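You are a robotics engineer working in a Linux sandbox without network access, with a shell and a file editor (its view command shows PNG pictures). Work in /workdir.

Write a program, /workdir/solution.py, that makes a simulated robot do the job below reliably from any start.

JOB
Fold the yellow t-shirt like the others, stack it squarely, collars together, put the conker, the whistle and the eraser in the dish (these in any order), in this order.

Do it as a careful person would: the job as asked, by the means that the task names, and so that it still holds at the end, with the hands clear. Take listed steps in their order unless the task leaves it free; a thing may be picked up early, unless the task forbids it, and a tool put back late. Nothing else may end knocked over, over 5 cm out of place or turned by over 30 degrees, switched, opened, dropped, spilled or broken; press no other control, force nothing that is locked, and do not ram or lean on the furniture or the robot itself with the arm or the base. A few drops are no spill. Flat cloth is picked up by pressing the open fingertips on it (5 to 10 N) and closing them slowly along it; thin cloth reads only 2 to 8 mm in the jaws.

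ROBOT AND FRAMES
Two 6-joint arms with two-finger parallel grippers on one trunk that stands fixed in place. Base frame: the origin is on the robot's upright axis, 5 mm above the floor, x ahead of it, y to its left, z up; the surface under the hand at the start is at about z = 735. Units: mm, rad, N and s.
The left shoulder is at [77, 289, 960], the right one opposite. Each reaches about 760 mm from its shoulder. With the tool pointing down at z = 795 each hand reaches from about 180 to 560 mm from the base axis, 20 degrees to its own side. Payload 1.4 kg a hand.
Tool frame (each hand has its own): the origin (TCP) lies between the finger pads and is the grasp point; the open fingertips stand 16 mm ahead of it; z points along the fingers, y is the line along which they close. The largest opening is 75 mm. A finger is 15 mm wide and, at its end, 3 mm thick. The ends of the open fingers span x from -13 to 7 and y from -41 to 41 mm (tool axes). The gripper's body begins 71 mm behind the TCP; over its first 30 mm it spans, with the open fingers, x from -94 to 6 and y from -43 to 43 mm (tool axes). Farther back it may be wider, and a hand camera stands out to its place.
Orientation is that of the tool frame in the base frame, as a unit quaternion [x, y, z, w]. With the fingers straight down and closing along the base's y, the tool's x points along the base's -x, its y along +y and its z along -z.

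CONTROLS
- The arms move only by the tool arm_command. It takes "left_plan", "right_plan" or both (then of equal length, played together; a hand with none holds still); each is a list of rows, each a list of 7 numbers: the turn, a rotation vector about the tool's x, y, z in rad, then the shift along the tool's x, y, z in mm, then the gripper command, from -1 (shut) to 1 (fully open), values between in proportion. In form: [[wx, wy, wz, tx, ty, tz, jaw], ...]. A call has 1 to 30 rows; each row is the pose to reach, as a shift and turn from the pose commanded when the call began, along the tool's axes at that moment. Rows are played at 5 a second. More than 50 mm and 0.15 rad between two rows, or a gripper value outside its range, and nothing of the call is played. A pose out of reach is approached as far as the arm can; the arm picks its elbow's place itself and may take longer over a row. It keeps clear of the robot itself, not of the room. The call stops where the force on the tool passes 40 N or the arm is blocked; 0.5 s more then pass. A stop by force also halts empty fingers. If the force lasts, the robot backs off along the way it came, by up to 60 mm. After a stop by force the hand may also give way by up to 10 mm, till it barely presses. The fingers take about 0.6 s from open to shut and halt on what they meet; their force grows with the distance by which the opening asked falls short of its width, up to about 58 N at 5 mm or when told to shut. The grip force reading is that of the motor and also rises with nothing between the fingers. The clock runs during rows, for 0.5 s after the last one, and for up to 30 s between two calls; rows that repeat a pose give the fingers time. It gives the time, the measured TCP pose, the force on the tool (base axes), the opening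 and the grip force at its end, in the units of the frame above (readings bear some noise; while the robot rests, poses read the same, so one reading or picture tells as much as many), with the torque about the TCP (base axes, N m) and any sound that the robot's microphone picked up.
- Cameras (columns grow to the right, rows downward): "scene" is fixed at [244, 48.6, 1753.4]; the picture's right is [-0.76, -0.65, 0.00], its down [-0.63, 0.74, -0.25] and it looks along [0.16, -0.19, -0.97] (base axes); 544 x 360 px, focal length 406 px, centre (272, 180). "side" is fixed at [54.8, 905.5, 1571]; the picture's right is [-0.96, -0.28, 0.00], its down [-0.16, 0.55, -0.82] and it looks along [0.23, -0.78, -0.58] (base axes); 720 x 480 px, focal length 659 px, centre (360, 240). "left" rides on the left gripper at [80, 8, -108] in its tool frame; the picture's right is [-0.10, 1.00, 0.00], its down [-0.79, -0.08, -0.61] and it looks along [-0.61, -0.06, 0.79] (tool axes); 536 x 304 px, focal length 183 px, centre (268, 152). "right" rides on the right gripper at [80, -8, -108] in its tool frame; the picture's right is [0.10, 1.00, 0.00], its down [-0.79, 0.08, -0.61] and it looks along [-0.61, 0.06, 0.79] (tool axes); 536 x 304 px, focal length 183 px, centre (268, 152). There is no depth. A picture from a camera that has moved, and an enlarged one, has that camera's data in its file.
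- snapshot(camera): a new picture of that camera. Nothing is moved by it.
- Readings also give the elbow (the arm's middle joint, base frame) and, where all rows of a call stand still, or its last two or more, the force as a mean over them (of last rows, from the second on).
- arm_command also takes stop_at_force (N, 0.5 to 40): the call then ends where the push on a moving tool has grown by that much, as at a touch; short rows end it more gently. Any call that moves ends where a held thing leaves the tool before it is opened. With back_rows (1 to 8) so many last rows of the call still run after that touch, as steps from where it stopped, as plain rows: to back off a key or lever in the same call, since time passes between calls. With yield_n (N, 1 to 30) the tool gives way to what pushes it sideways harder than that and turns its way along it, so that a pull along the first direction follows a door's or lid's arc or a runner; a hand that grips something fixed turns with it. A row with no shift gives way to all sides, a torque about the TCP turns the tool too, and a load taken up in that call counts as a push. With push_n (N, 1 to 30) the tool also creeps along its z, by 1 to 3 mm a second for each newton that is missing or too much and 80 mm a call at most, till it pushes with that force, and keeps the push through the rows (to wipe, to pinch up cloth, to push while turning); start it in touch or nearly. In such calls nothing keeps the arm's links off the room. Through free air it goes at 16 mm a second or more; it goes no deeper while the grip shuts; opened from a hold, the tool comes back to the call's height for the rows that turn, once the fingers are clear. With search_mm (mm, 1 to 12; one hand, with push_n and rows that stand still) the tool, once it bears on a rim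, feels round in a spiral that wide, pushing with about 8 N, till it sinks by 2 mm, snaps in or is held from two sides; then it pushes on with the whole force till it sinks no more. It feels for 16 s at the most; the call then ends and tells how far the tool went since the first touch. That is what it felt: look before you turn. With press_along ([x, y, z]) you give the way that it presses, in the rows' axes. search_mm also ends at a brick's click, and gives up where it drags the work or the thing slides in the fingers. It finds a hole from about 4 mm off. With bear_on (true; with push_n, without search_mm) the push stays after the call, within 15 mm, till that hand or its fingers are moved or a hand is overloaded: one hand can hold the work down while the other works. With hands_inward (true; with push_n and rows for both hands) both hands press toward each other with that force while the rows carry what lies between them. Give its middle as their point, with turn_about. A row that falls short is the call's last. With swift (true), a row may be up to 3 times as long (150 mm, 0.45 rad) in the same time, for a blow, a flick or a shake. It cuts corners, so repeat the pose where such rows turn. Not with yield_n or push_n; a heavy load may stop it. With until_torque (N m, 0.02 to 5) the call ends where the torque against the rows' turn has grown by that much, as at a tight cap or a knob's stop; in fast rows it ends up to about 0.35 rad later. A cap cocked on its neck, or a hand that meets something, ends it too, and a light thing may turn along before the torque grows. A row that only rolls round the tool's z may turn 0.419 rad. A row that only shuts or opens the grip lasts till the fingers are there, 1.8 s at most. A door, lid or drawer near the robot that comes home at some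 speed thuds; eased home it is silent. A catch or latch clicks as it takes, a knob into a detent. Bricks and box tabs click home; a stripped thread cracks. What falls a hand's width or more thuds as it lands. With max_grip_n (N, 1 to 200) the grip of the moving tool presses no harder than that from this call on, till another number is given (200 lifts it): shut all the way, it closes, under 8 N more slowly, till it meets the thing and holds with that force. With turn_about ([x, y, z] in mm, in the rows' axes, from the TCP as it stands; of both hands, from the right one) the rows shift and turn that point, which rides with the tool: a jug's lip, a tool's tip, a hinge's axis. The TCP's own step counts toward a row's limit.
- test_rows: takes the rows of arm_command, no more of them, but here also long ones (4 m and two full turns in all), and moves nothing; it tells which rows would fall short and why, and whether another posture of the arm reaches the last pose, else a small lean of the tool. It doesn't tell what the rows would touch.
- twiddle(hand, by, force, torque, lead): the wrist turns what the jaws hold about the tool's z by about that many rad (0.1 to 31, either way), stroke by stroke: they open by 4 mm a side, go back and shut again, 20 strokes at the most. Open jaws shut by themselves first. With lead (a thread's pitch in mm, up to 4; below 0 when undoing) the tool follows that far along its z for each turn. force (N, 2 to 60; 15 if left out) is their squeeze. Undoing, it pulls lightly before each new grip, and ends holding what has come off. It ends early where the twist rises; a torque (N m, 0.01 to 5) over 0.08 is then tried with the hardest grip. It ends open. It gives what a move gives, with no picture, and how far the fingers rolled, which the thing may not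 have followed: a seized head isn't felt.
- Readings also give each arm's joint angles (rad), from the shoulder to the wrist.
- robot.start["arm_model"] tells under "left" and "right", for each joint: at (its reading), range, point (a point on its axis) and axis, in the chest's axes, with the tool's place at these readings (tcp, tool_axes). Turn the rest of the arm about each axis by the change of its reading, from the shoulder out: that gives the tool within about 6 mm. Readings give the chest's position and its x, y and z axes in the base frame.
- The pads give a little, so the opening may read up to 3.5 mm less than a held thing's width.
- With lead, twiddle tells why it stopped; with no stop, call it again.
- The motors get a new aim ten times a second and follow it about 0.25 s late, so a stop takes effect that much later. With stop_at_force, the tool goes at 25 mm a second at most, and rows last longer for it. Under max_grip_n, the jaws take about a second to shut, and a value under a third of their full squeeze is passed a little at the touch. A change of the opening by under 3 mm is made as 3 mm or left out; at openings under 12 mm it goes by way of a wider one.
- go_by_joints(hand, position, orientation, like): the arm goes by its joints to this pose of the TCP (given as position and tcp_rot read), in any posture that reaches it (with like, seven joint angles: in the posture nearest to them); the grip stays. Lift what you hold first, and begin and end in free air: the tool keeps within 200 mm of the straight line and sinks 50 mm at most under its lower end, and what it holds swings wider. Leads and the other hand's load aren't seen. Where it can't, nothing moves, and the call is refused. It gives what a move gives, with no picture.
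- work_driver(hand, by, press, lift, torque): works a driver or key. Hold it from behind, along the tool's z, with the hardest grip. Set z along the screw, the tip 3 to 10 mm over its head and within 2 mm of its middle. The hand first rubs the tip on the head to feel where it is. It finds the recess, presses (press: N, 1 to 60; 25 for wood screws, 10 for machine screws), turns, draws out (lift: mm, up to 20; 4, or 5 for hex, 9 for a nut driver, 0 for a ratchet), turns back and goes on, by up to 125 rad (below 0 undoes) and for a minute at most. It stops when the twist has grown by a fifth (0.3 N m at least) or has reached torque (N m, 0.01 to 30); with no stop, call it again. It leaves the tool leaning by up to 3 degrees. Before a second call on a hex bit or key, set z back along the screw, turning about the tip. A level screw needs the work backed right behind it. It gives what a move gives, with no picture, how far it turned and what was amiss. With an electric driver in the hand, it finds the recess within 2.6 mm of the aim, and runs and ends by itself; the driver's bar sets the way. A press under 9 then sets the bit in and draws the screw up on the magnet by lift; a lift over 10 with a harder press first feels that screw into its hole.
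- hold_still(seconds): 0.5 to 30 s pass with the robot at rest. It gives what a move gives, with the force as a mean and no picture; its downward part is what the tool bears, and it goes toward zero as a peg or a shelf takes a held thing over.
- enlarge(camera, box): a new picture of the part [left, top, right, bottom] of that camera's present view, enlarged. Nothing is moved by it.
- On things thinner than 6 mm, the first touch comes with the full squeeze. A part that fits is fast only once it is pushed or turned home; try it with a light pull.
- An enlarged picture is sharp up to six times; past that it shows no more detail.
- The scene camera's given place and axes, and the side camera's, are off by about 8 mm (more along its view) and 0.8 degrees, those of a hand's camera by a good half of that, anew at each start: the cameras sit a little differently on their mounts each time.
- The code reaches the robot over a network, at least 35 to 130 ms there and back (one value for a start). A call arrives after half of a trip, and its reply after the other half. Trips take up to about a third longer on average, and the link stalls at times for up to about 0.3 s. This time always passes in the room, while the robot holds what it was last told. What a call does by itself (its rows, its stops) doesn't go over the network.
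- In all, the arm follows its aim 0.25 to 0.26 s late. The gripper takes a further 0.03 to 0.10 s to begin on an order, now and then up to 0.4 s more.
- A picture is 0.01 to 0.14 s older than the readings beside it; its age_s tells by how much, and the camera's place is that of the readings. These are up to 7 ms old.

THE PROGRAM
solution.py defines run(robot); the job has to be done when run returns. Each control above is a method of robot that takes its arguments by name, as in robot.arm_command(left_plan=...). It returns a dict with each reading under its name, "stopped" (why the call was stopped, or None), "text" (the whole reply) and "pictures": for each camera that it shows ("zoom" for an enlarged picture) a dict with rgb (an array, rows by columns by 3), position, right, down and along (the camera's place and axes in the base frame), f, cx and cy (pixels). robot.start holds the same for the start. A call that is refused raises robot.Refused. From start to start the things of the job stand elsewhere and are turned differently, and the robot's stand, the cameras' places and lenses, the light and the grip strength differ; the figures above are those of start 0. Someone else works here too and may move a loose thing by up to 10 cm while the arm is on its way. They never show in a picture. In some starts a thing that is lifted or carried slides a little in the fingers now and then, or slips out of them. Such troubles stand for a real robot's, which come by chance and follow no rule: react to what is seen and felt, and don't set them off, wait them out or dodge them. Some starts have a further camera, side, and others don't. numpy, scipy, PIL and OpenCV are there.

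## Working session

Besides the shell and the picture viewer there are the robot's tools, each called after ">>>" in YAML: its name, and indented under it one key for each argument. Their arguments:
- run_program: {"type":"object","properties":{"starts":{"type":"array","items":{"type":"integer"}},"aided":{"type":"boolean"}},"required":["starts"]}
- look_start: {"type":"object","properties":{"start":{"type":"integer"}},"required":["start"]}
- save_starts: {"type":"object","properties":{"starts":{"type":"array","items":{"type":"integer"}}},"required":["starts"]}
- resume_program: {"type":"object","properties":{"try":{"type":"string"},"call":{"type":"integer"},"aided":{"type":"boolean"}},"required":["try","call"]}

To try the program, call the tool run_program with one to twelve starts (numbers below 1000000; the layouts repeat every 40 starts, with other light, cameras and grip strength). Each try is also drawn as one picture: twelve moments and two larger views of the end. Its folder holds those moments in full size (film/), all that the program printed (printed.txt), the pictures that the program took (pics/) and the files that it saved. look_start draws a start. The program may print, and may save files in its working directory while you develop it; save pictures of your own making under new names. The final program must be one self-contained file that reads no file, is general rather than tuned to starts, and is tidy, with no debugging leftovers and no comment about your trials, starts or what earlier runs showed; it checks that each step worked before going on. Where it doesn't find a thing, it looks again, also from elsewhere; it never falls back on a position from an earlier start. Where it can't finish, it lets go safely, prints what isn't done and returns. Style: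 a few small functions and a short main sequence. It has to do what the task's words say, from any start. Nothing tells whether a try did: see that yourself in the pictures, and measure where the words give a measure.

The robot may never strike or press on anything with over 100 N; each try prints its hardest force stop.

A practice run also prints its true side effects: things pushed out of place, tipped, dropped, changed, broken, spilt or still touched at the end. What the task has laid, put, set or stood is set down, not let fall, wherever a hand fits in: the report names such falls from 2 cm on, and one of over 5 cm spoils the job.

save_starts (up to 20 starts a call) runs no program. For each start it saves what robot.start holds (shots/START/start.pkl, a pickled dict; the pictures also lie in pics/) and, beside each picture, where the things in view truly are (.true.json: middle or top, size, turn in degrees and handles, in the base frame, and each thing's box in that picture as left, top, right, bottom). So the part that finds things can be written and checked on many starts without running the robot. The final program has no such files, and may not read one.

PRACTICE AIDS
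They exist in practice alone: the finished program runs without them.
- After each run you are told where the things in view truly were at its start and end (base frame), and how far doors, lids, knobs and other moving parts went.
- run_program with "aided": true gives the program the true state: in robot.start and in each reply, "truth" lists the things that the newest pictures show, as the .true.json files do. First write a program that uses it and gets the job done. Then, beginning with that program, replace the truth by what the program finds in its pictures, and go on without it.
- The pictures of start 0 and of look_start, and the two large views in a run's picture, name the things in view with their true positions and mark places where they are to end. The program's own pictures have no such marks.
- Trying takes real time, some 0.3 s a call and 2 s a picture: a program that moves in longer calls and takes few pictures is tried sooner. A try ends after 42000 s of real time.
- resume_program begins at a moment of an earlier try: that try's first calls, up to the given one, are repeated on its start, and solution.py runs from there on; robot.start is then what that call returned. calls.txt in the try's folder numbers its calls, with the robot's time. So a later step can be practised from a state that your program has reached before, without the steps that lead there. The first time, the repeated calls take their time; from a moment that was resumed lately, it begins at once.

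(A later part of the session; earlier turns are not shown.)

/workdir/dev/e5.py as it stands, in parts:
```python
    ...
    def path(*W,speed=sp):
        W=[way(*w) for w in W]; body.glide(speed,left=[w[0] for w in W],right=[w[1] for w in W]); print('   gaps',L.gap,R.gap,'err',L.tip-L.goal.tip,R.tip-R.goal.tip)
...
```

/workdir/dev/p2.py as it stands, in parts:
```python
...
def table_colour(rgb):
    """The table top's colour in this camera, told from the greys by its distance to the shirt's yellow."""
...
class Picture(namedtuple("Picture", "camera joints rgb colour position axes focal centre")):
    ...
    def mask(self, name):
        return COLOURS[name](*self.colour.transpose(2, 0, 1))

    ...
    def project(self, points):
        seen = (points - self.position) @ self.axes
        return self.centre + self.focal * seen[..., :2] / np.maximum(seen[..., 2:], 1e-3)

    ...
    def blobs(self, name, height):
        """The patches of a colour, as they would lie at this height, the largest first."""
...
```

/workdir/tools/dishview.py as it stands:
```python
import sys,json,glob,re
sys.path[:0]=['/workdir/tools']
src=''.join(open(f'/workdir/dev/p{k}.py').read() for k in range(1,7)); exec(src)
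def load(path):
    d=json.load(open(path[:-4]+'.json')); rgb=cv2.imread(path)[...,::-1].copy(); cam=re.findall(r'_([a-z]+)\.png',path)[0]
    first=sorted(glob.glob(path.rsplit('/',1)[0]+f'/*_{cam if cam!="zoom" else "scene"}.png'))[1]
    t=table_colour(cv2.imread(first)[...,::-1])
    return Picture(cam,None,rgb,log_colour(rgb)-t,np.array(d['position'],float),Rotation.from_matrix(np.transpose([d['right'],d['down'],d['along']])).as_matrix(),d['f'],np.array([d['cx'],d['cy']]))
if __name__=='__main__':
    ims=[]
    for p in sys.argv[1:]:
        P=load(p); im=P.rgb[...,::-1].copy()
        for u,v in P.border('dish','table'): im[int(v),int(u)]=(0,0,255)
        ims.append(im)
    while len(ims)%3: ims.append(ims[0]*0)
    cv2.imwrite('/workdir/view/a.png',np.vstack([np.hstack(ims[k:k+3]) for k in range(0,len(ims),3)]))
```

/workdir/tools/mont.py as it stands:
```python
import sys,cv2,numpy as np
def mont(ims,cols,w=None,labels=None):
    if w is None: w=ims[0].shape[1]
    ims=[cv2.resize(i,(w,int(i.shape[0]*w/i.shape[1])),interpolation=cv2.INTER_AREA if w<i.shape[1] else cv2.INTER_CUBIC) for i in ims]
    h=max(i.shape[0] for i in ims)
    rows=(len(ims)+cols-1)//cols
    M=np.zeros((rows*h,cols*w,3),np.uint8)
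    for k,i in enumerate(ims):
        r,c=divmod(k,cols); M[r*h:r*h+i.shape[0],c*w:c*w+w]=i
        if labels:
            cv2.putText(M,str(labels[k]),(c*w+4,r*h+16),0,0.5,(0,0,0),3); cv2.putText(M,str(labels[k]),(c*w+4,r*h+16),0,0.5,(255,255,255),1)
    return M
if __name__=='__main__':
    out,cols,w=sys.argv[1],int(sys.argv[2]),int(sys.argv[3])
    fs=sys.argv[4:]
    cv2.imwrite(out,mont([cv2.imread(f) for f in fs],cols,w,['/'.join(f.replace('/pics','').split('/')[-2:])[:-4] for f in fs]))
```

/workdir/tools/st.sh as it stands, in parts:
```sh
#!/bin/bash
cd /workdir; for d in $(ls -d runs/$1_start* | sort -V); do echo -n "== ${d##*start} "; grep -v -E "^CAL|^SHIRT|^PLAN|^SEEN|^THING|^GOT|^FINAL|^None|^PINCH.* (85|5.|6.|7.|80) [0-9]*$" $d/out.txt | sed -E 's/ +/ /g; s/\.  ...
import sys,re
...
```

>>> run_program:
  starts: [166,126,179,46,86,206,139,175,164,170,161,174]
  aided: true

```text
start 166: the program ran to its end; ended at 538 s after 257 calls; force stops 0; side effects: none; picture: runs/025_start166/film.png
truly, at the start (base frame, mm): yellow t-shirt middle [518.0, 432.0, 740.0], its own corners (two of the hem, then the upper outer ends) [[278.0, 587.0, 739.0], [295.0, 254.0, 740.0], [645.0, 186.0, 740.0], [620.0, 690.0, 740.0]], the middle of its top edge [720.0, 443.0, 739.0], 100% lying open; conker middle [421.0, 157.0, 749.0], turned -109.0 degrees; finds dish top [386.0, -63.0, 741.0], turned -81.0 degrees; whistle middle [494.0, 158.0, 746.0], turned 3.0 degrees; eraser middle [293.0, 208.0, 745.0], turned -80.0 degrees; dish middle [386.0, -63.0, 751.0], turned -81.0 degrees; folded green t-shirt middle [595.0, -19.0, 789.0], turned -85.0 degrees; folded white t-shirt middle [599.0, -26.0, 768.0], turned -84.0 degrees;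 folded blue t-shirt middle [604.0, -21.0, 747.0], turned -86.0 degrees
truly, at the end (base frame, mm): yellow t-shirt middle [589.0, -22.0, 813.0], its own corners (two of the hem, then the upper outer ends) [[684.0, 33.0, 801.0], [701.0, -43.0, 801.0], [611.0, 35.0, 801.0], [621.0, -60.0, 809.0]], the middle of its top edge [692.0, -15.0, 811.0], 26% lying open; conker middle [390.0, -30.0, 753.0], turned 31.0 degrees; finds dish top [394.0, -64.0, 741.0], turned -86.0 degrees; whistle middle [418.0, -89.0, 750.0], turned 93.0 degrees; eraser middle [375.0, -94.0, 749.0], turned 98.0 degrees

start 126: the program ran to its end; ended at 419 s after 212 calls; force stops 0; side effects: none; picture: runs/025_start126/film.png
truly, at the start (base frame, mm): yellow t-shirt middle [518.0, 432.0, 744.0], its own corners (two of the hem, then the upper outer ends) [[278.0, 587.0, 743.0], [295.0, 254.0, 744.0], [645.0, 186.0, 744.0], [620.0, 690.0, 744.0]], the middle of its top edge [720.0, 443.0, 743.0], 100% lying open; conker middle [421.0, 157.0, 753.0], turned -109.0 degrees; finds dish top [386.0, -63.0, 745.0], turned -81.0 degrees; whistle middle [494.0, 158.0, 750.0], turned 3.0 degrees; eraser middle [293.0, 208.0, 749.0], turned -80.0 degrees; dish middle [386.0, -63.0, 755.0], turned -81.0 degrees; folded green t-shirt middle [595.0, -19.0, 793.0], turned -85.0 degrees; folded white t-shirt middle [599.0, -26.0, 772.0], turned -84.0 degrees; folded blue t-shirt middle [604.0, -21.0, 751.0], turned -86.0 degrees
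truly, at the end (base frame, mm): yellow t-shirt middle [586.0, -22.0, 818.0], its own corners (two of the hem, then the upper outer ends) [[667.0, -8.0, 805.0], [667.0, -33.0, 807.0], [624.0, 22.0, 805.0], [599.0, -57.0, 815.0]], the middle of its top edge [704.0, -2.0, 815.0], 29% lying open; conker middle [378.0, -31.0, 757.0], turned 42.0 degrees; finds dish top [386.0, -63.0, 745.0], turned -81.0 degrees; whistle middle [404.0, -90.0, 754.0], turned -33.0 degrees; eraser middle [365.0, -81.0, 753.0], turned 99.0 degrees

start 179: the program ran to its end; ended at 385 s after 196 calls; force stops 0; side effects: none; picture: runs/025_start179/film.png
truly, at the start (base frame, mm): yellow t-shirt middle [485.0, 421.0, 742.0], its own corners (two of the hem, then the upper outer ends) [[239.0, 567.0, 742.0], [269.0, 235.0, 742.0], [621.0, 180.0, 743.0], [577.0, 683.0, 743.0]], the middle of its top edge [687.0, 439.0, 742.0], 100% lying open; conker middle [344.0, -21.0, 752.0], turned -56.0 degrees; finds dish top [390.0, -130.0, 744.0], turned -81.0 degrees; whistle middle [446.0, 136.0, 749.0], turned -85.0 degrees; eraser middle [344.0, 141.0, 748.0], turned 152.0 degrees; dish middle [390.0, -130.0, 754.0], turned -81.0 degrees; folded green t-shirt middle [595.0, -10.0, 792.0], turned -79.0 degrees; folded white t-shirt middle [602.0, -12.0, 771.0], turned -78.0 degrees; folded blue t-shirt middle [607.0, -7.0, 750.0], turned -81.0 degrees
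truly, at the end (base frame, mm): yellow t-shirt middle [596.0, -11.0, 815.0], its own corners (two of the hem, then the upper outer ends) [[686.0, 37.0, 805.0], [706.0, -20.0, 804.0], [621.0, 44.0, 803.0], [622.0, -52.0, 812.0]], the middle of its top edge [692.0, 5.0, 820.0], 25% lying open; conker middle [386.0, -99.0, 756.0], turned -24.0 degrees; finds dish top [390.0, -130.0, 744.0], turned -81.0 degrees; whistle middle [415.0, -152.0, 753.0], turned 127.0 degrees; eraser middle [371.0, -158.0, 752.0], turned 130.0 degrees

start 46: the program ran to its end; ended at 284 s after 150 calls; force stops 0; side effects: none; picture: runs/025_start46/film.png
truly, at the start (base frame, mm): yellow t-shirt middle [518.0, 432.0, 741.0], its own corners (two of the hem, then the upper outer ends) [[278.0, 587.0, 741.0], [295.0, 254.0, 742.0], [645.0, 186.0, 742.0], [620.0, 690.0, 742.0]], the middle of its top edge [720.0, 443.0, 741.0], 100% lying open; conker middle [421.0, 157.0, 751.0], turned -109.0 degrees; finds dish top [386.0, -63.0, 743.0], turned -81.0 degrees; whistle middle [494.0, 158.0, 748.0], turned 3.0 degrees; eraser middle [293.0, 208.0, 747.0], turned -80.0 degrees; dish middle [386.0, -63.0, 753.0], turned -81.0 degrees; folded green t-shirt middle [595.0, -19.0, 791.0], turned -85.0 degrees; folded white t-shirt middle [599.0, -26.0, 770.0], turned -84.0 degrees; folded blue t-shirt middle [604.0, -21.0, 749.0], turned -86.0 degrees
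truly, at the end (base frame, mm): yellow t-shirt middle [518.0, 432.0, 741.0], its own corners (two of the hem, then the upper outer ends) [[278.0, 587.0, 741.0], [295.0, 254.0, 742.0], [645.0, 186.0, 742.0], [620.0, 690.0, 742.0]], the middle of its top edge [720.0, 443.0, 741.0], 100% lying open; conker middle [381.0, -42.0, 755.0], turned 44.0 degrees; finds dish top [387.0, -62.0, 743.0], turned -81.0 degrees; whistle middle [400.0, -77.0, 752.0], turned -71.0 degrees; eraser middle [366.0, -93.0, 751.0], turned 99.0 degrees

start 86: the program ran to its end; ended at 343 s after 185 calls; force stops 0; side effects: none; picture: runs/025_start86/film.png
truly, at the start (base frame, mm): yellow t-shirt middle [518.0, 432.0, 737.0], its own corners (two of the hem, then the upper outer ends) [[278.0, 587.0, 737.0], [295.0, 254.0, 738.0], [645.0, 186.0, 738.0], [620.0, 690.0, 738.0]], the middle of its top edge [720.0, 443.0, 737.0], 100% lying open; conker middle [421.0, 157.0, 747.0], turned -109.0 degrees; finds dish top [386.0, -63.0, 739.0], turned -81.0 degrees; whistle middle [494.0, 158.0, 744.0], turned 3.0 degrees; eraser middle [293.0, 208.0, 743.0], turned -80.0 degrees; dish middle [386.0, -63.0, 749.0], turned -81.0 degrees; folded green t-shirt middle [595.0, -19.0, 787.0], turned -85.0 degrees; folded white t-shirt middle [599.0, -26.0, 766.0], turned -84.0 degrees; folded blue t-shirt middle [604.0, -21.0, 745.0], turned -86.0 degrees
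truly, at the end (base frame, mm): yellow t-shirt middle [518.0, 432.0, 737.0], its own corners (two of the hem, then the upper outer ends) [[278.0, 587.0, 737.0], [295.0, 254.0, 738.0], [645.0, 186.0, 738.0], [620.0, 690.0, 738.0]], the middle of its top edge [720.0, 443.0, 737.0], 100% lying open; conker middle [369.0, -28.0, 751.0], turned -162.0 degrees; finds dish top [373.0, -66.0, 739.0], turned -79.0 degrees; whistle middle [394.0, -80.0, 748.0], turned -72.0 degrees; eraser middle [361.0, -85.0, 747.0], turned 110.0 degrees

start 206: the program ran to its end; ended at 306 s after 175 calls; force stops 0; side effects: none; picture: runs/025_start206/film.png
truly, at the start (base frame, mm): yellow t-shirt middle [518.0, 432.0, 734.0], its own corners (two of the hem, then the upper outer ends) [[278.0, 587.0, 734.0], [295.0, 254.0, 734.0], [645.0, 186.0, 735.0], [620.0, 690.0, 735.0]], the middle of its top edge [720.0, 443.0, 734.0], 100% lying open; conker middle [421.0, 157.0, 744.0], turned -109.0 degrees; finds dish top [386.0, -63.0, 736.0], turned -81.0 degrees; whistle middle [494.0, 158.0, 741.0], turned 3.0 degrees; eraser middle [293.0, 208.0, 740.0], turned -80.0 degrees; dish middle [386.0, -63.0, 746.0], turned -81.0 degrees; folded green t-shirt middle [595.0, -19.0, 784.0], turned -85.0 degrees; folded white t-shirt middle [599.0, -26.0, 763.0], turned -84.0 degrees; folded blue t-shirt middle [604.0, -21.0, 742.0], turned -86.0 degrees
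truly, at the end (base frame, mm): yellow t-shirt middle [518.0, 432.0, 734.0], its own corners (two of the hem, then the upper outer ends) [[278.0, 587.0, 734.0], [295.0, 254.0, 734.0], [645.0, 186.0, 735.0], [620.0, 690.0, 735.0]], the middle of its top edge [720.0, 443.0, 734.0], 100% lying open; conker middle [382.0, -27.0, 748.0], turned 177.0 degrees; finds dish top [386.0, -63.0, 736.0], turned -81.0 degrees; whistle middle [370.0, -76.0, 746.0], turned -82.0 degrees; eraser middle [405.0, -89.0, 744.0], turned 99.0 degrees

start 139: the program ran to its end; ended at 265 s after 139 calls; force stops 0; side effects: none; picture: runs/025_start139/film.png
truly, at the start (base frame, mm): yellow t-shirt middle [485.0, 421.0, 733.0], its own corners (two of the hem, then the upper outer ends) [[239.0, 567.0, 733.0], [269.0, 235.0, 733.0], [621.0, 180.0, 734.0], [577.0, 683.0, 734.0]], the middle of its top edge [687.0, 439.0, 733.0], 100% lying open; conker middle [344.0, -21.0, 743.0], turned -56.0 degrees; finds dish top [390.0, -130.0, 735.0], turned -81.0 degrees; whistle middle [446.0, 136.0, 740.0], turned -85.0 degrees; eraser middle [344.0, 141.0, 739.0], turned 152.0 degrees; dish middle [390.0, -130.0, 745.0], turned -81.0 degrees; folded green t-shirt middle [595.0, -10.0, 783.0], turned -79.0 degrees; folded white t-shirt middle [602.0, -12.0, 762.0], turned -78.0 degrees; folded blue t-shirt middle [607.0, -7.0, 741.0], turned -81.0 degrees
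truly, at the end (base frame, mm): yellow t-shirt middle [485.0, 421.0, 733.0], its own corners (two of the hem, then the upper outer ends) [[239.0, 567.0, 733.0], [269.0, 235.0, 733.0], [621.0, 180.0, 734.0], [577.0, 683.0, 734.0]], the middle of its top edge [687.0, 439.0, 733.0], 100% lying open; conker middle [387.0, -101.0, 747.0], turned 176.0 degrees; finds dish top [390.0, -130.0, 735.0], turned -81.0 degrees; whistle middle [363.0, -157.0, 744.0], turned -64.0 degrees; eraser middle [407.0, -152.0, 743.0], turned 114.0 degrees

start 175: the program ran to its end; ended at 250 s after 135 calls; force stops 0; side effects: none; picture: runs/025_start175/film.png
truly, at the start (base frame, mm): yellow t-shirt middle [551.0, 352.0, 748.0], its own corners (two of the hem, then the upper outer ends) [[341.0, 545.0, 748.0], [301.0, 215.0, 748.0], [634.0, 88.0, 749.0], [695.0, 589.0, 749.0]], the middle of its top edge [752.0, 328.0, 747.0], 100% lying open; conker middle [408.0, 101.0, 758.0], turned -139.0 degrees; finds dish top [352.0, -157.0, 750.0], turned -74.0 degrees; whistle middle [413.0, 29.0, 755.0], turned 35.0 degrees; eraser middle [336.0, 129.0, 754.0], turned 33.0 degrees; dish middle [352.0, -157.0, 760.0], turned -74.0 degrees; folded green t-shirt middle [580.0, -106.0, 798.0], turned -94.0 degrees; folded white t-shirt middle [586.0, -111.0, 777.0], turned -93.0 degrees; folded blue t-shirt middle [590.0, -107.0, 756.0], turned -96.0 degrees
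truly, at the end (base frame, mm): yellow t-shirt middle [551.0, 352.0, 748.0], its own corners (two of the hem, then the upper outer ends) [[341.0, 545.0, 748.0], [301.0, 215.0, 748.0], [634.0, 88.0, 749.0], [695.0, 589.0, 749.0]], the middle of its top edge [752.0, 328.0, 747.0], 100% lying open; conker middle [341.0, -126.0, 762.0], turned -154.0 degrees; finds dish top [351.0, -157.0, 750.0], turned -74.0 degrees; whistle middle [335.0, -182.0, 759.0], turned 134.0 degrees; eraser middle [371.0, -174.0, 758.0], turned -59.0 degrees

start 164: the program ran to its end; ended at 201 s after 112 calls; force stops 0; side effects: none; picture: runs/025_start164/film.png
truly, at the start (base frame, mm): yellow t-shirt middle [546.0, 333.0, 739.0], its own corners (two of the hem, then the upper outer ends) [[325.0, 514.0, 738.0], [304.0, 182.0, 739.0], [645.0, 74.0, 739.0], [677.0, 578.0, 739.0]], the middle of its top edge [748.0, 320.0, 738.0], 100% lying open; conker middle [417.0, 73.0, 748.0], turned -129.0 degrees; finds dish top [341.0, -154.0, 740.0], turned -88.0 degrees; whistle middle [371.0, -31.0, 745.0], turned -123.0 degrees; eraser middle [297.0, -43.0, 744.0], turned -108.0 degrees; dish middle [341.0, -154.0, 750.0], turned -88.0 degrees; folded green t-shirt middle [574.0, -101.0, 788.0], turned -92.0 degrees; folded white t-shirt middle [577.0, -109.0, 767.0], turned -91.0 degrees; folded blue t-shirt middle [583.0, -105.0, 746.0], turned -94.0 degrees
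truly, at the end (base frame, mm): yellow t-shirt middle [546.0, 333.0, 739.0], its own corners (two of the hem, then the upper outer ends) [[325.0, 514.0, 738.0], [304.0, 182.0, 739.0], [645.0, 74.0, 739.0], [677.0, 578.0, 739.0]], the middle of its top edge [748.0, 320.0, 738.0], 100% lying open; conker middle [331.0, -126.0, 768.0], turned -14.0 degrees; finds dish top [341.0, -154.0, 740.0], turned -88.0 degrees; whistle middle [347.0, -172.0, 749.0], turned -80.0 degrees; eraser middle [331.0, -128.0, 748.0], turned -103.0 degrees

start 170: the program ran to its end; ended at 180 s after 101 calls; force stops 0; side effects: none; picture: runs/025_start170/film.png
truly, at the start (base frame, mm): yellow t-shirt middle [576.0, 249.0, 745.0], its own corners (two of the hem, then the upper outer ends) [[356.0, 430.0, 745.0], [334.0, 98.0, 745.0], [674.0, -10.0, 745.0], [707.0, 493.0, 745.0]], the middle of its top edge [778.0, 236.0, 744.0], 100% lying open; conker middle [404.0, -177.0, 755.0], turned -95.0 degrees; finds dish top [411.0, -279.0, 747.0], turned -85.0 degrees; whistle middle [463.0, -173.0, 752.0], turned -173.0 degrees; eraser middle [400.0, -95.0, 751.0], turned -64.0 degrees; dish middle [411.0, -279.0, 757.0], turned -85.0 degrees; folded green t-shirt middle [632.0, -210.0, 795.0], turned -83.0 degrees; folded white t-shirt middle [639.0, -211.0, 774.0], turned -82.0 degrees; folded blue t-shirt middle [644.0, -206.0, 753.0], turned -85.0 degrees
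truly, at the end (base frame, mm): yellow t-shirt middle [576.0, 249.0, 745.0], its own corners (two of the hem, then the upper outer ends) [[356.0, 430.0, 745.0], [334.0, 98.0, 745.0], [674.0, -10.0, 745.0], [707.0, 493.0, 745.0]], the middle of its top edge [778.0, 236.0, 744.0], 100% lying open; conker middle [405.0, -244.0, 759.0], turned -135.0 degrees; finds dish top [411.0, -279.0, 747.0], turned -85.0 degrees; whistle middle [425.0, -293.0, 756.0], turned -76.0 degrees; eraser middle [390.0, -292.0, 755.0], turned -84.0 degrees

start 161: the program ran to its end; ended at 161 s after 94 calls; force stops 0; side effects: none; picture: runs/025_start161/film.png
truly, at the start (base frame, mm): yellow t-shirt middle [618.0, 228.0, 741.0], its own corners (two of the hem, then the upper outer ends) [[405.0, 417.0, 741.0], [371.0, 86.0, 742.0], [707.0, -35.0, 742.0], [758.0, 468.0, 742.0]], the middle of its top edge [820.0, 207.0, 741.0], 100% lying open; conker middle [363.0, -63.0, 751.0], turned 159.0 degrees; finds dish top [397.0, -254.0, 743.0], turned -97.0 degrees; whistle middle [442.0, -121.0, 748.0], turned -68.0 degrees; eraser middle [435.0, -34.0, 747.0], turned -79.0 degrees; dish middle [397.0, -254.0, 753.0], turned -97.0 degrees; folded green t-shirt middle [633.0, -180.0, 791.0], turned -91.0 degrees; folded white t-shirt middle [639.0, -186.0, 770.0], turned -90.0 degrees; folded blue t-shirt middle [642.0, -182.0, 749.0], turned -93.0 degrees
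truly, at the end (base frame, mm): yellow t-shirt middle [618.0, 228.0, 741.0], its own corners (two of the hem, then the upper outer ends) [[405.0, 417.0, 741.0], [371.0, 86.0, 742.0], [707.0, -35.0, 742.0], [758.0, 468.0, 742.0]], the middle of its top edge [820.0, 207.0, 741.0], 100% lying open; conker middle [397.0, -222.0, 755.0], turned -166.0 degrees; finds dish top [395.0, -254.0, 743.0], turned -97.0 degrees; whistle middle [377.0, -273.0, 752.0], turned 92.0 degrees; eraser middle [408.0, -279.0, 751.0], turned -97.0 degrees

start 174: the program ran to its end; ended at 84 s after 54 calls; force stops 0; side effects: none; picture: runs/025_start174/film.png
truly, at the start (base frame, mm): yellow t-shirt middle [479.0, 170.0, 733.0], its own corners (two of the hem, then the upper outer ends) [[278.0, 372.0, 733.0], [223.0, 44.0, 733.0], [551.0, -97.0, 734.0], [633.0, 401.0, 734.0]], the middle of its top edge [679.0, 137.0, 733.0], 100% lying open; conker middle [304.0, -75.0, 743.0], turned -6.0 degrees; finds dish top [268.0, -314.0, 735.0], turned -96.0 degrees; whistle middle [381.0, -30.0, 740.0], turned -143.0 degrees; eraser middle [390.0, -100.0, 739.0], turned -112.0 degrees; dish middle [268.0, -314.0, 745.0], turned -96.0 degrees; folded green t-shirt middle [471.0, -276.0, 783.0], turned -90.0 degrees; folded white t-shirt middle [478.0, -278.0, 762.0], turned -89.0 degrees; folded blue t-shirt middle [483.0, -274.0, 741.0], turned -91.0 degrees
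truly, at the end (base frame, mm): yellow t-shirt middle [479.0, 170.0, 733.0], its own corners (two of the hem, then the upper outer ends) [[278.0, 372.0, 733.0], [223.0, 44.0, 733.0], [551.0, -97.0, 734.0], [633.0, 401.0, 734.0]], the middle of its top edge [679.0, 137.0, 733.0], 100% lying open; conker middle [304.0, -75.0, 743.0], turned -6.0 degrees; finds dish top [268.0, -314.0, 735.0], turned -96.0 degrees; whistle middle [381.0, -30.0, 740.0], turned -143.0 degrees; eraser middle [390.0, -100.0, 739.0], turned -112.0 degrees; dish middle [268.0, -314.0, 745.0], turned -96.0 degrees
```

```bash
cd /workdir && for s in 174 164 166 86 206; do echo "== $s"; grep -v -E "^SHIRT|^PINCH|^HOLD|^SEEN (sh|ha)|^  " runs/025_start$s/out.txt | sed -E 's/ +/ /g' | cut -c1-100 | tr '\n' '|'; echo; done; grep -c Trying runs/025*/out.txt | tr '\n' ' '; ls runs/025_start174/pics/*.png | tail -12 | sed 's/.*\///; s/.png//' | tr '\n' ' '; python3 tools/mont.py view/b.png 4 480 $(ls runs/025_start174/pics/*.png | tail -7) runs/025_start{166,126,179}/x_top.png
```

```text
== 174
CAL [0.9 1.4 1.8] -0.1 [ 0.2 -0.9 1. -1.3 0.9 0.6] [-0.1 0.3 -0.7 1. 1.7 3.6]|Traceback (most recent call last):|<run_path>.Trouble: the pile or the dish is not to be seen|
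== 164
CAL [-1.3 2.2 3.6] -0.3 [-0.1 -1.1 1.2 -0.7 -0.1 -1.1] [-0.4 1.8 -2.6 3.1 1. 0.6]|PLAN [510. 77.] -90 rS 587 block 1 places 30|THING l [414. 74.] 31 29 [1. 2.] h 47 0|GOT 31.5 [-1. 1. 1.]|THING r [365. -38.] 52 26 [1. 2.] h 46 20|GOT 19.6 [2. 3. 1.]|SEEN dish r 2.6 [11. 2.] 0|THING r [292. -42.] 47 25 [2. 1.] h 73 0|GOT 19.2 [1. 3. 4.]|SEEN dish r 2.8 [-2. 4.] 2|THING r [428. -15.] 32 30 [1. 7.] h 147 -20|GOT 31.1 [-3. 3. 2.]|SEEN dish r 2.6 [1. 2.] 1|
== 166
CAL [-11.9 1.9 4.1] 0.6 [-1.6 0.3 -1. 3.2 -2.3 1.7] [-0.3 3.3 -4.6 5.3 -0.5 -7.3]|PLAN [500. 127.] -90 rS 613 block 3 places 6|THING l [285. 210.] 47 26 [ 3. -6.] h 85 0|GOT 19.2 [-1. 3. 1.]|THING l [495. 163.] 50 26 [ 1. -4.] h -5 0|GOT 19.6 [1. 1. 1.]|THING r [326. 57.] 48 25 [-2. -2.] h 114 0|GOT 18.9 [2. 0. 4.]|THING l [413. 159.] 30 29 [ 1. -5.] h 2 0|GOT 31.1 [3. 1. 1.]|FINAL [-111. -93.] [115. 100.] [225. 193.]|THING r [338. 24.] 48 27 [-4. 6.] h -51 10|GOT 19.2 [-0. -3. 2.]|SEEN dish r 3.5 [ 7. 11.] -3|THING r [388. 38.] 52 24 [-2. 4.] h 149 -10|GOT 0.0 [-1. 0. 2.]|Trying again, as the fingers missed a small thing|THING l [427. 111.] 31 29 [-1. -3.] h -8 30|GOT 31.1 [3. 0. 1.]|SEEN dish l 3.3 [0. 1.] 0|THING r [426. 36.] 54 27 [-12. 2.] h -34 37|GOT 18.2 [ 1. -1. 1.]|SEEN dish r 2.6 [3. 8.] -1|
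== 86
CAL [-10. 0.6 4. ] 0.7 [-1.5 1.1 -2.1 3.8 -2.4 1.8] [-0.5 3.7 -5.4 5.7 -0.7 -7.4]|PLAN [500. 127.] -90 rS 613 block 3 places 7|THING l [286. 208.] 44 22 [ 3. -6.] h 101 -10|GOT 19.5 [-0. 2. 2.]|THING l [415. 158.] 29 29 [ 1. -3.] h -43 0|GOT 31.6 [-0. -1. 1.]|THING l [499. 162.] 51 22 [-3. -4.] h -35 0|GOT 19.9 [ 1. -3. 4.]|THING l [340. 29.] 55 22 [ 9. 12.] h -66 0|GOT 19.1 [1. 0. 2.]|SEEN dish l 3.4 [ 6. -5.] 0|THING r [388. 35.] 52 22 [-2. 4.] h 60 20|GOT 19.5 [-1. 2. 0.]|SEEN dish r 3.0 [4. 4.] -2|THING r [429. 45.] 29 29 [-9. 5.] h -28 30|GOT 0.0 [-3. 5. -8.]|Trying again, as the fingers missed a small thing|THING r [442. 40.] 29 29 [-4. 3.] h 19 30|GOT 28.1 [ 2. -0. 1.]|Trying again, as a move stopped in row 9 (right hand): the held thing left the tool; the commanded p|THING l [425. 28.] 29 29 [-1. -6.] h -124 -10|GOT 31.2 [-3. -0. -3.]|SEEN dish l 2.9 [ 7. -15.] 3|
== 206
CAL [-11.4 1.3 2.4] 0.6 [-1.5 0.5 -1. 3.2 -2.1 2. ] [-0.4 3.2 -4.2 5. -0.7 -6.9]|PLAN [490. 127.] -90 rS 606 block 3 places 6|THING l [285. 209.] 48 24 [ 2. -5.] h 100 -10|GOT 18.9 [-1. 4. 2.]|THING l [414. 159.] 29 28 [ 1. -4.] h -86 0|GOT 31.2 [ 1. -3. 4.]|THING l [496. 163.] 49 25 [ 1. -3.] h -2 0|GOT 19.7 [ 3. -1. 4.]|THING l [388. 45.] 32 28 [0. 0.] h 0 20|GOT 31.2 [2. 0. 1.]|SEEN dish l 3.2 [-6. -1.] -1|THING r [340. 45.] 56 47 [-13. 3.] h 100 0|GOT 19.1 [1. 2. 1.]|SEEN dish r 3.4 [4. 2.] 0|THING l [402. 78.] 51 22 [-0. -0.] h -69 30|GOT 17.1 [ 2. -1. 2.]|SEEN dish l 3.1 [-3. -0.] 0|
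runs/025_start126/out.txt:0 runs/025_start139/out.txt:1 runs/025_start161/out.txt:0 runs/025_start164/out.txt:0 runs/025_start166/out.txt:1 runs/025_start170/out.txt:0 runs/025_start174/out.txt:0 runs/025_start175/out.txt:0 runs/025_start179/out.txt:0 runs/025_start206/out.txt:0 runs/025_start46/out.txt:0 runs/025_start86/out.txt:2 034_right 036_right 039_right 043_scene 044_side 045_scene 049_right 051_right 053_right 060_left 062_left 065_left 
```

View /workdir/view/b.png

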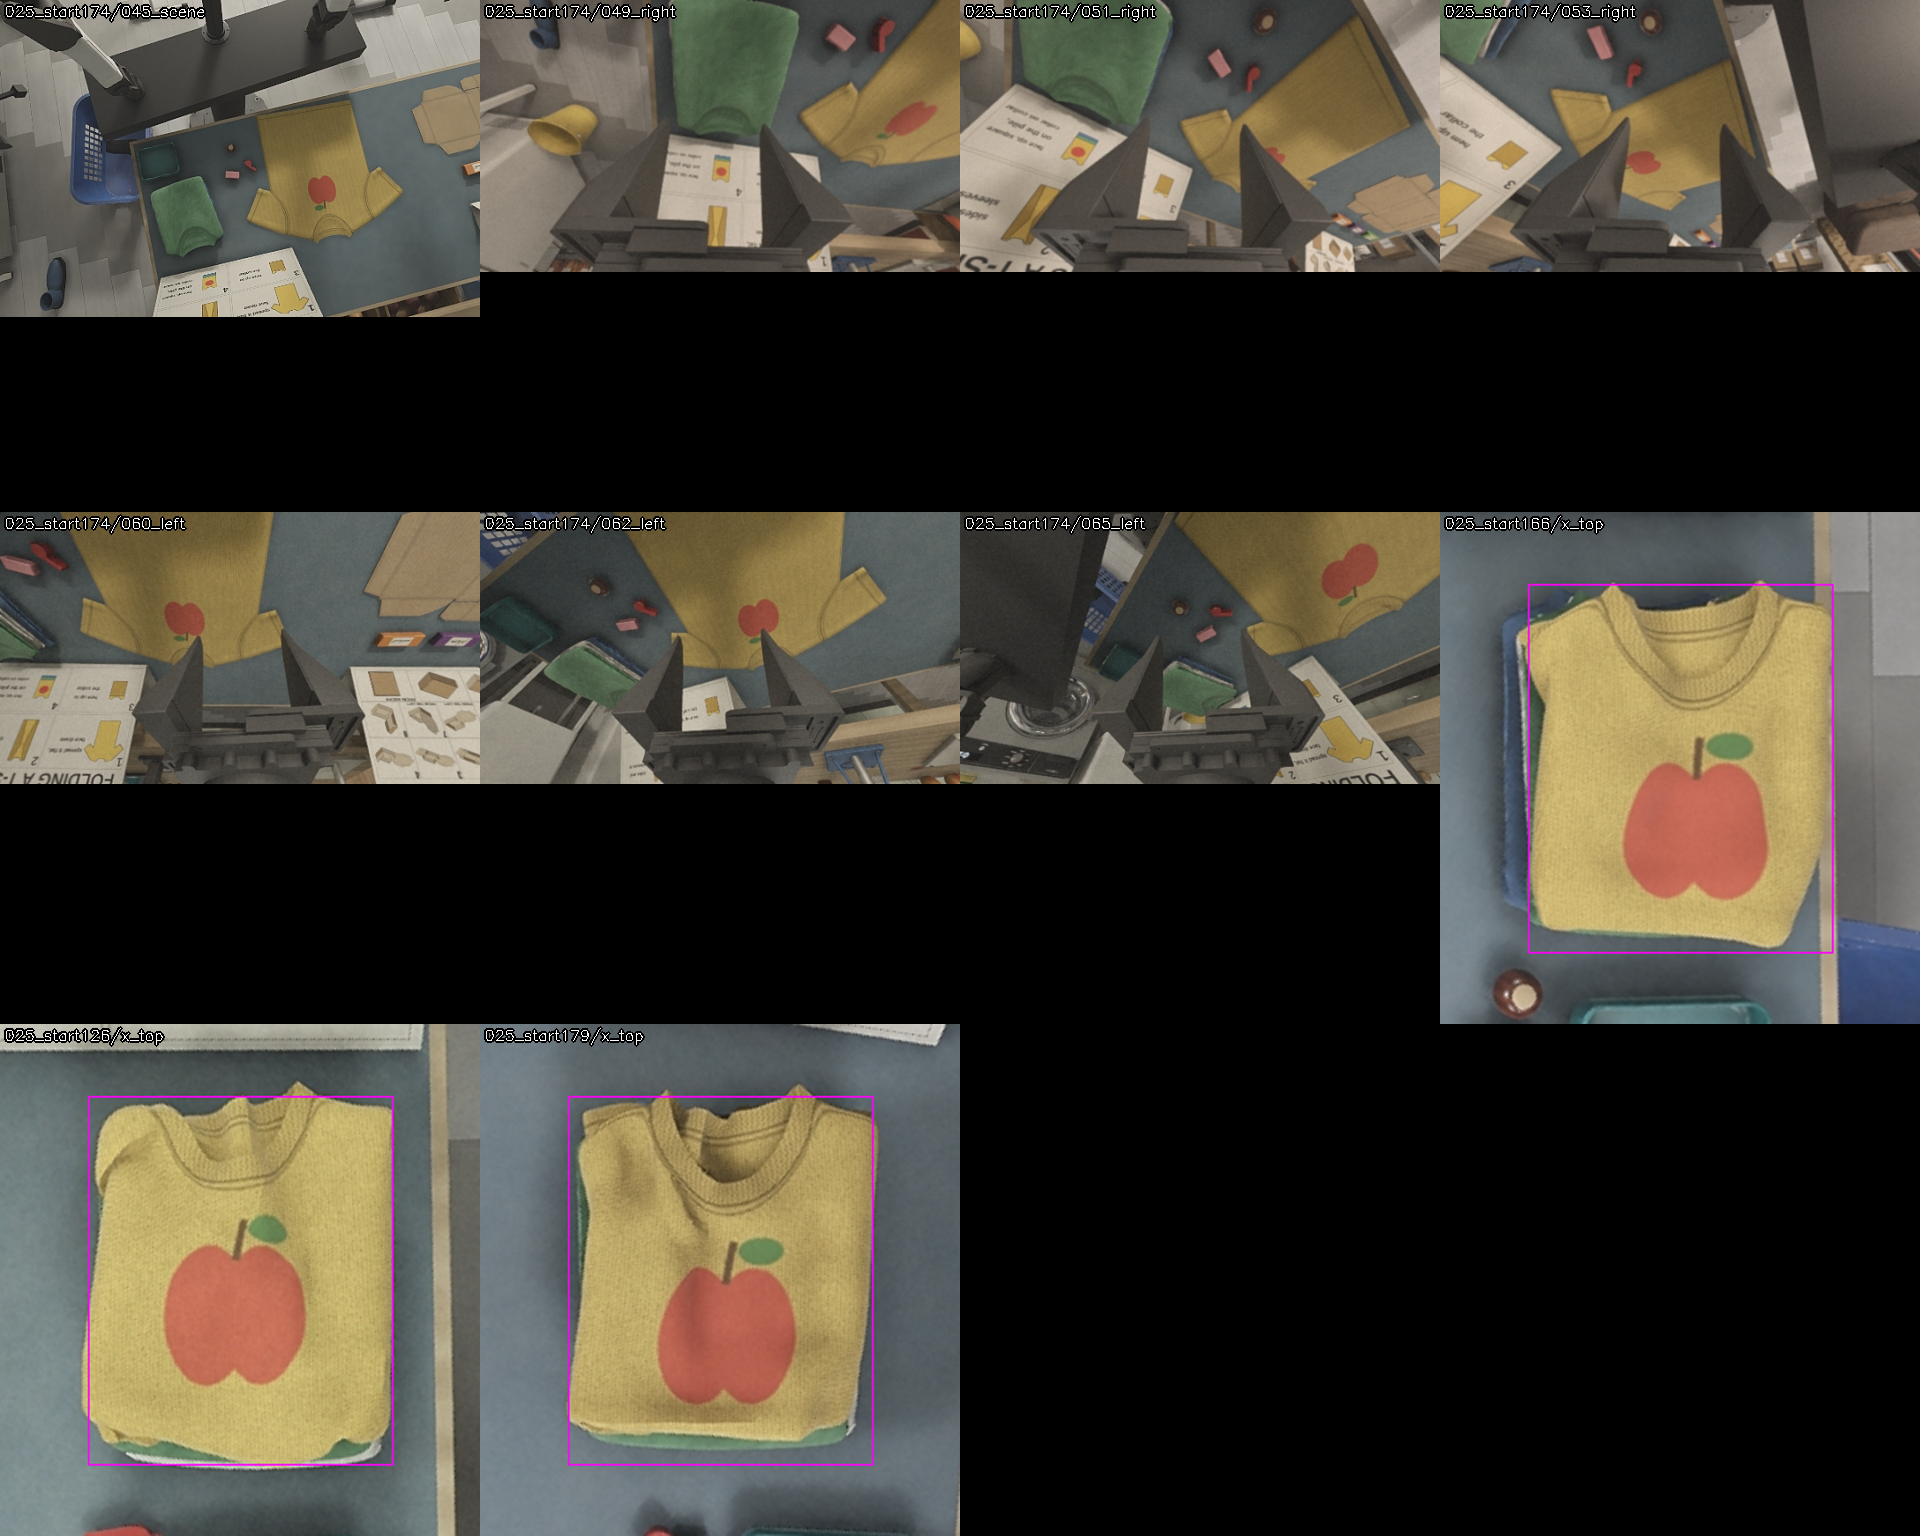

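>>> save_starts:
  starts: [200,201,202,203,204,205,207,208,210,211,212,213,214,215,216,217,218,219,254,294]

```text
shots/200: start.pkl, pics/000_scene.true.json, pics/000_right.true.json, pics/000_left.true.json, pics/000_side.true.json
shots/201: start.pkl, pics/000_scene.true.json, pics/000_right.true.json, pics/000_left.true.json, pics/000_side.true.json
shots/202: start.pkl, pics/000_scene.true.json, pics/000_right.true.json, pics/000_left.true.json, pics/000_side.true.json
shots/203: start.pkl, pics/000_scene.true.json, pics/000_right.true.json, pics/000_left.true.json, pics/000_side.true.json
shots/204: start.pkl, pics/000_scene.true.json, pics/000_right.true.json, pics/000_left.true.json, pics/000_side.true.json
shots/205: start.pkl, pics/000_scene.true.json, pics/000_right.true.json, pics/000_left.true.json, pics/000_side.true.json
shots/207: start.pkl, pics/000_scene.true.json, pics/000_right.true.json, pics/000_left.true.json, pics/000_side.true.json
shots/208: start.pkl, pics/000_scene.true.json, pics/000_right.true.json, pics/000_left.true.json, pics/000_side.true.json
shots/210: start.pkl, pics/000_scene.true.json, pics/000_right.true.json, pics/000_left.true.json, pics/000_side.true.json
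shots/211: start.pkl, pics/000_scene.true.json, pics/000_right.true.json, pics/000_left.true.json, pics/000_side.true.json
shots/212: start.pkl, pics/000_scene.true.json, pics/000_right.true.json, pics/000_left.true.json, pics/000_side.true.json
shots/213: start.pkl, pics/000_scene.true.json, pics/000_right.true.json, pics/000_left.true.json, pics/000_side.true.json
shots/214: start.pkl, pics/000_scene.true.json, pics/000_right.true.json, pics/000_left.true.json, pics/000_side.true.json
shots/215: start.pkl, pics/000_scene.true.json, pics/000_right.true.json, pics/000_left.true.json, pics/000_side.true.json
shots/216: start.pkl, pics/000_scene.true.json, pics/000_right.true.json, pics/000_left.true.json, pics/000_side.true.json
shots/217: start.pkl, pics/000_scene.true.json, pics/000_right.true.json, pics/000_left.true.json, pics/000_side.true.json
shots/218: start.pkl, pics/000_scene.true.json, pics/000_right.true.json, pics/000_left.true.json, pics/000_side.true.json
shots/219: start.pkl, pics/000_scene.true.json, pics/000_right.true.json, pics/000_left.true.json, pics/000_side.true.json
shots/254: start.pkl, pics/000_scene.true.json, pics/000_right.true.json, pics/000_left.true.json, pics/000_side.true.json
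shots/294: start.pkl, pics/000_scene.true.json, pics/000_right.true.json, pics/000_left.true.json, pics/000_side.true.json
```

```bash
cd /workdir && cat > /tmp/t.py <<'E'
import sys; sys.argv=['x']; sys.path.insert(0,'/workdir/tools')
import dishview as m, numpy as np, cv2, pickle
np.set_printoptions(precision=2,suppress=True,linewidth=200)
P=m.load('/workdir/runs/025_start174/pics/045_scene.png')
print(m.table_colour(P.rgb))
for k,K in(('pile',m.PILE),('dish',m.DISH)):
    print(k,[(round(b.length),round(b.width),b.core.round()) for b in list(P.blobs(K.colour,733+.85*K.height))[:3]])
u,v=np.int32(P.project(np.array([268,-314,750.])))
print(P.rgb[v,u-30:u+30:4].T); print(P.colour[v,u-30:u+30:4].T)
sl=np.s_[v-40:v+130,u-50:u+130]; C=P.colour[sl]
ims=[np.clip(P.rgb[sl][...,::-1]*1.8,0,255),*[np.repeat(np.clip(128+C[...,k]*300,0,255)[...,None],3,2) for k in(0,1)],np.dstack([P.mask(n)[sl]*255 for n in('dish','green','warm')])+P.mask('table')[sl][...,None]*60]
cv2.imwrite('/workdir/view/a.png',cv2.resize(np.uint8(np.hstack(ims)),None,fx=2.5,fy=2.5,interpolation=0))
E
python3 /tmp/t.py
```

```text
[-0.09 -0.    4.55]
pile [(221, 180, array([ 476., -270.,  786.])), (19, 8, array([589., 126., 786.])), (3, 0, array([ 663., -269.,  786.]))]
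dish [(74, 53, array([ 280., -306.,  757.])), (26, 4, array([ 228., -322.,  757.])), (12, 3, array([ 234., -264.,  757.]))]
[[54 70 43 37 42 45 47 48 47 45 46 46 45 42 38]
 [58 66 44 48 54 60 64 67 65 63 64 61 59 53 45]
 [75 63 40 48 53 59 62 65 64 61 62 59 58 51 44]]
[[ 0.01  0.14  0.07 -0.16 -0.15 -0.19 -0.21 -0.22 -0.23 -0.24 -0.23 -0.2  -0.18 -0.16 -0.08]
 [ 0.24 -0.03 -0.08 -0.02 -0.02 -0.02 -0.03 -0.02 -0.02 -0.03 -0.04 -0.04 -0.03 -0.03 -0.02]
 [-0.45 -0.39 -0.59 -0.64 -0.53 -0.44 -0.36 -0.33 -0.35 -0.36 -0.36 -0.39 -0.45 -0.55 -0.72]]
```

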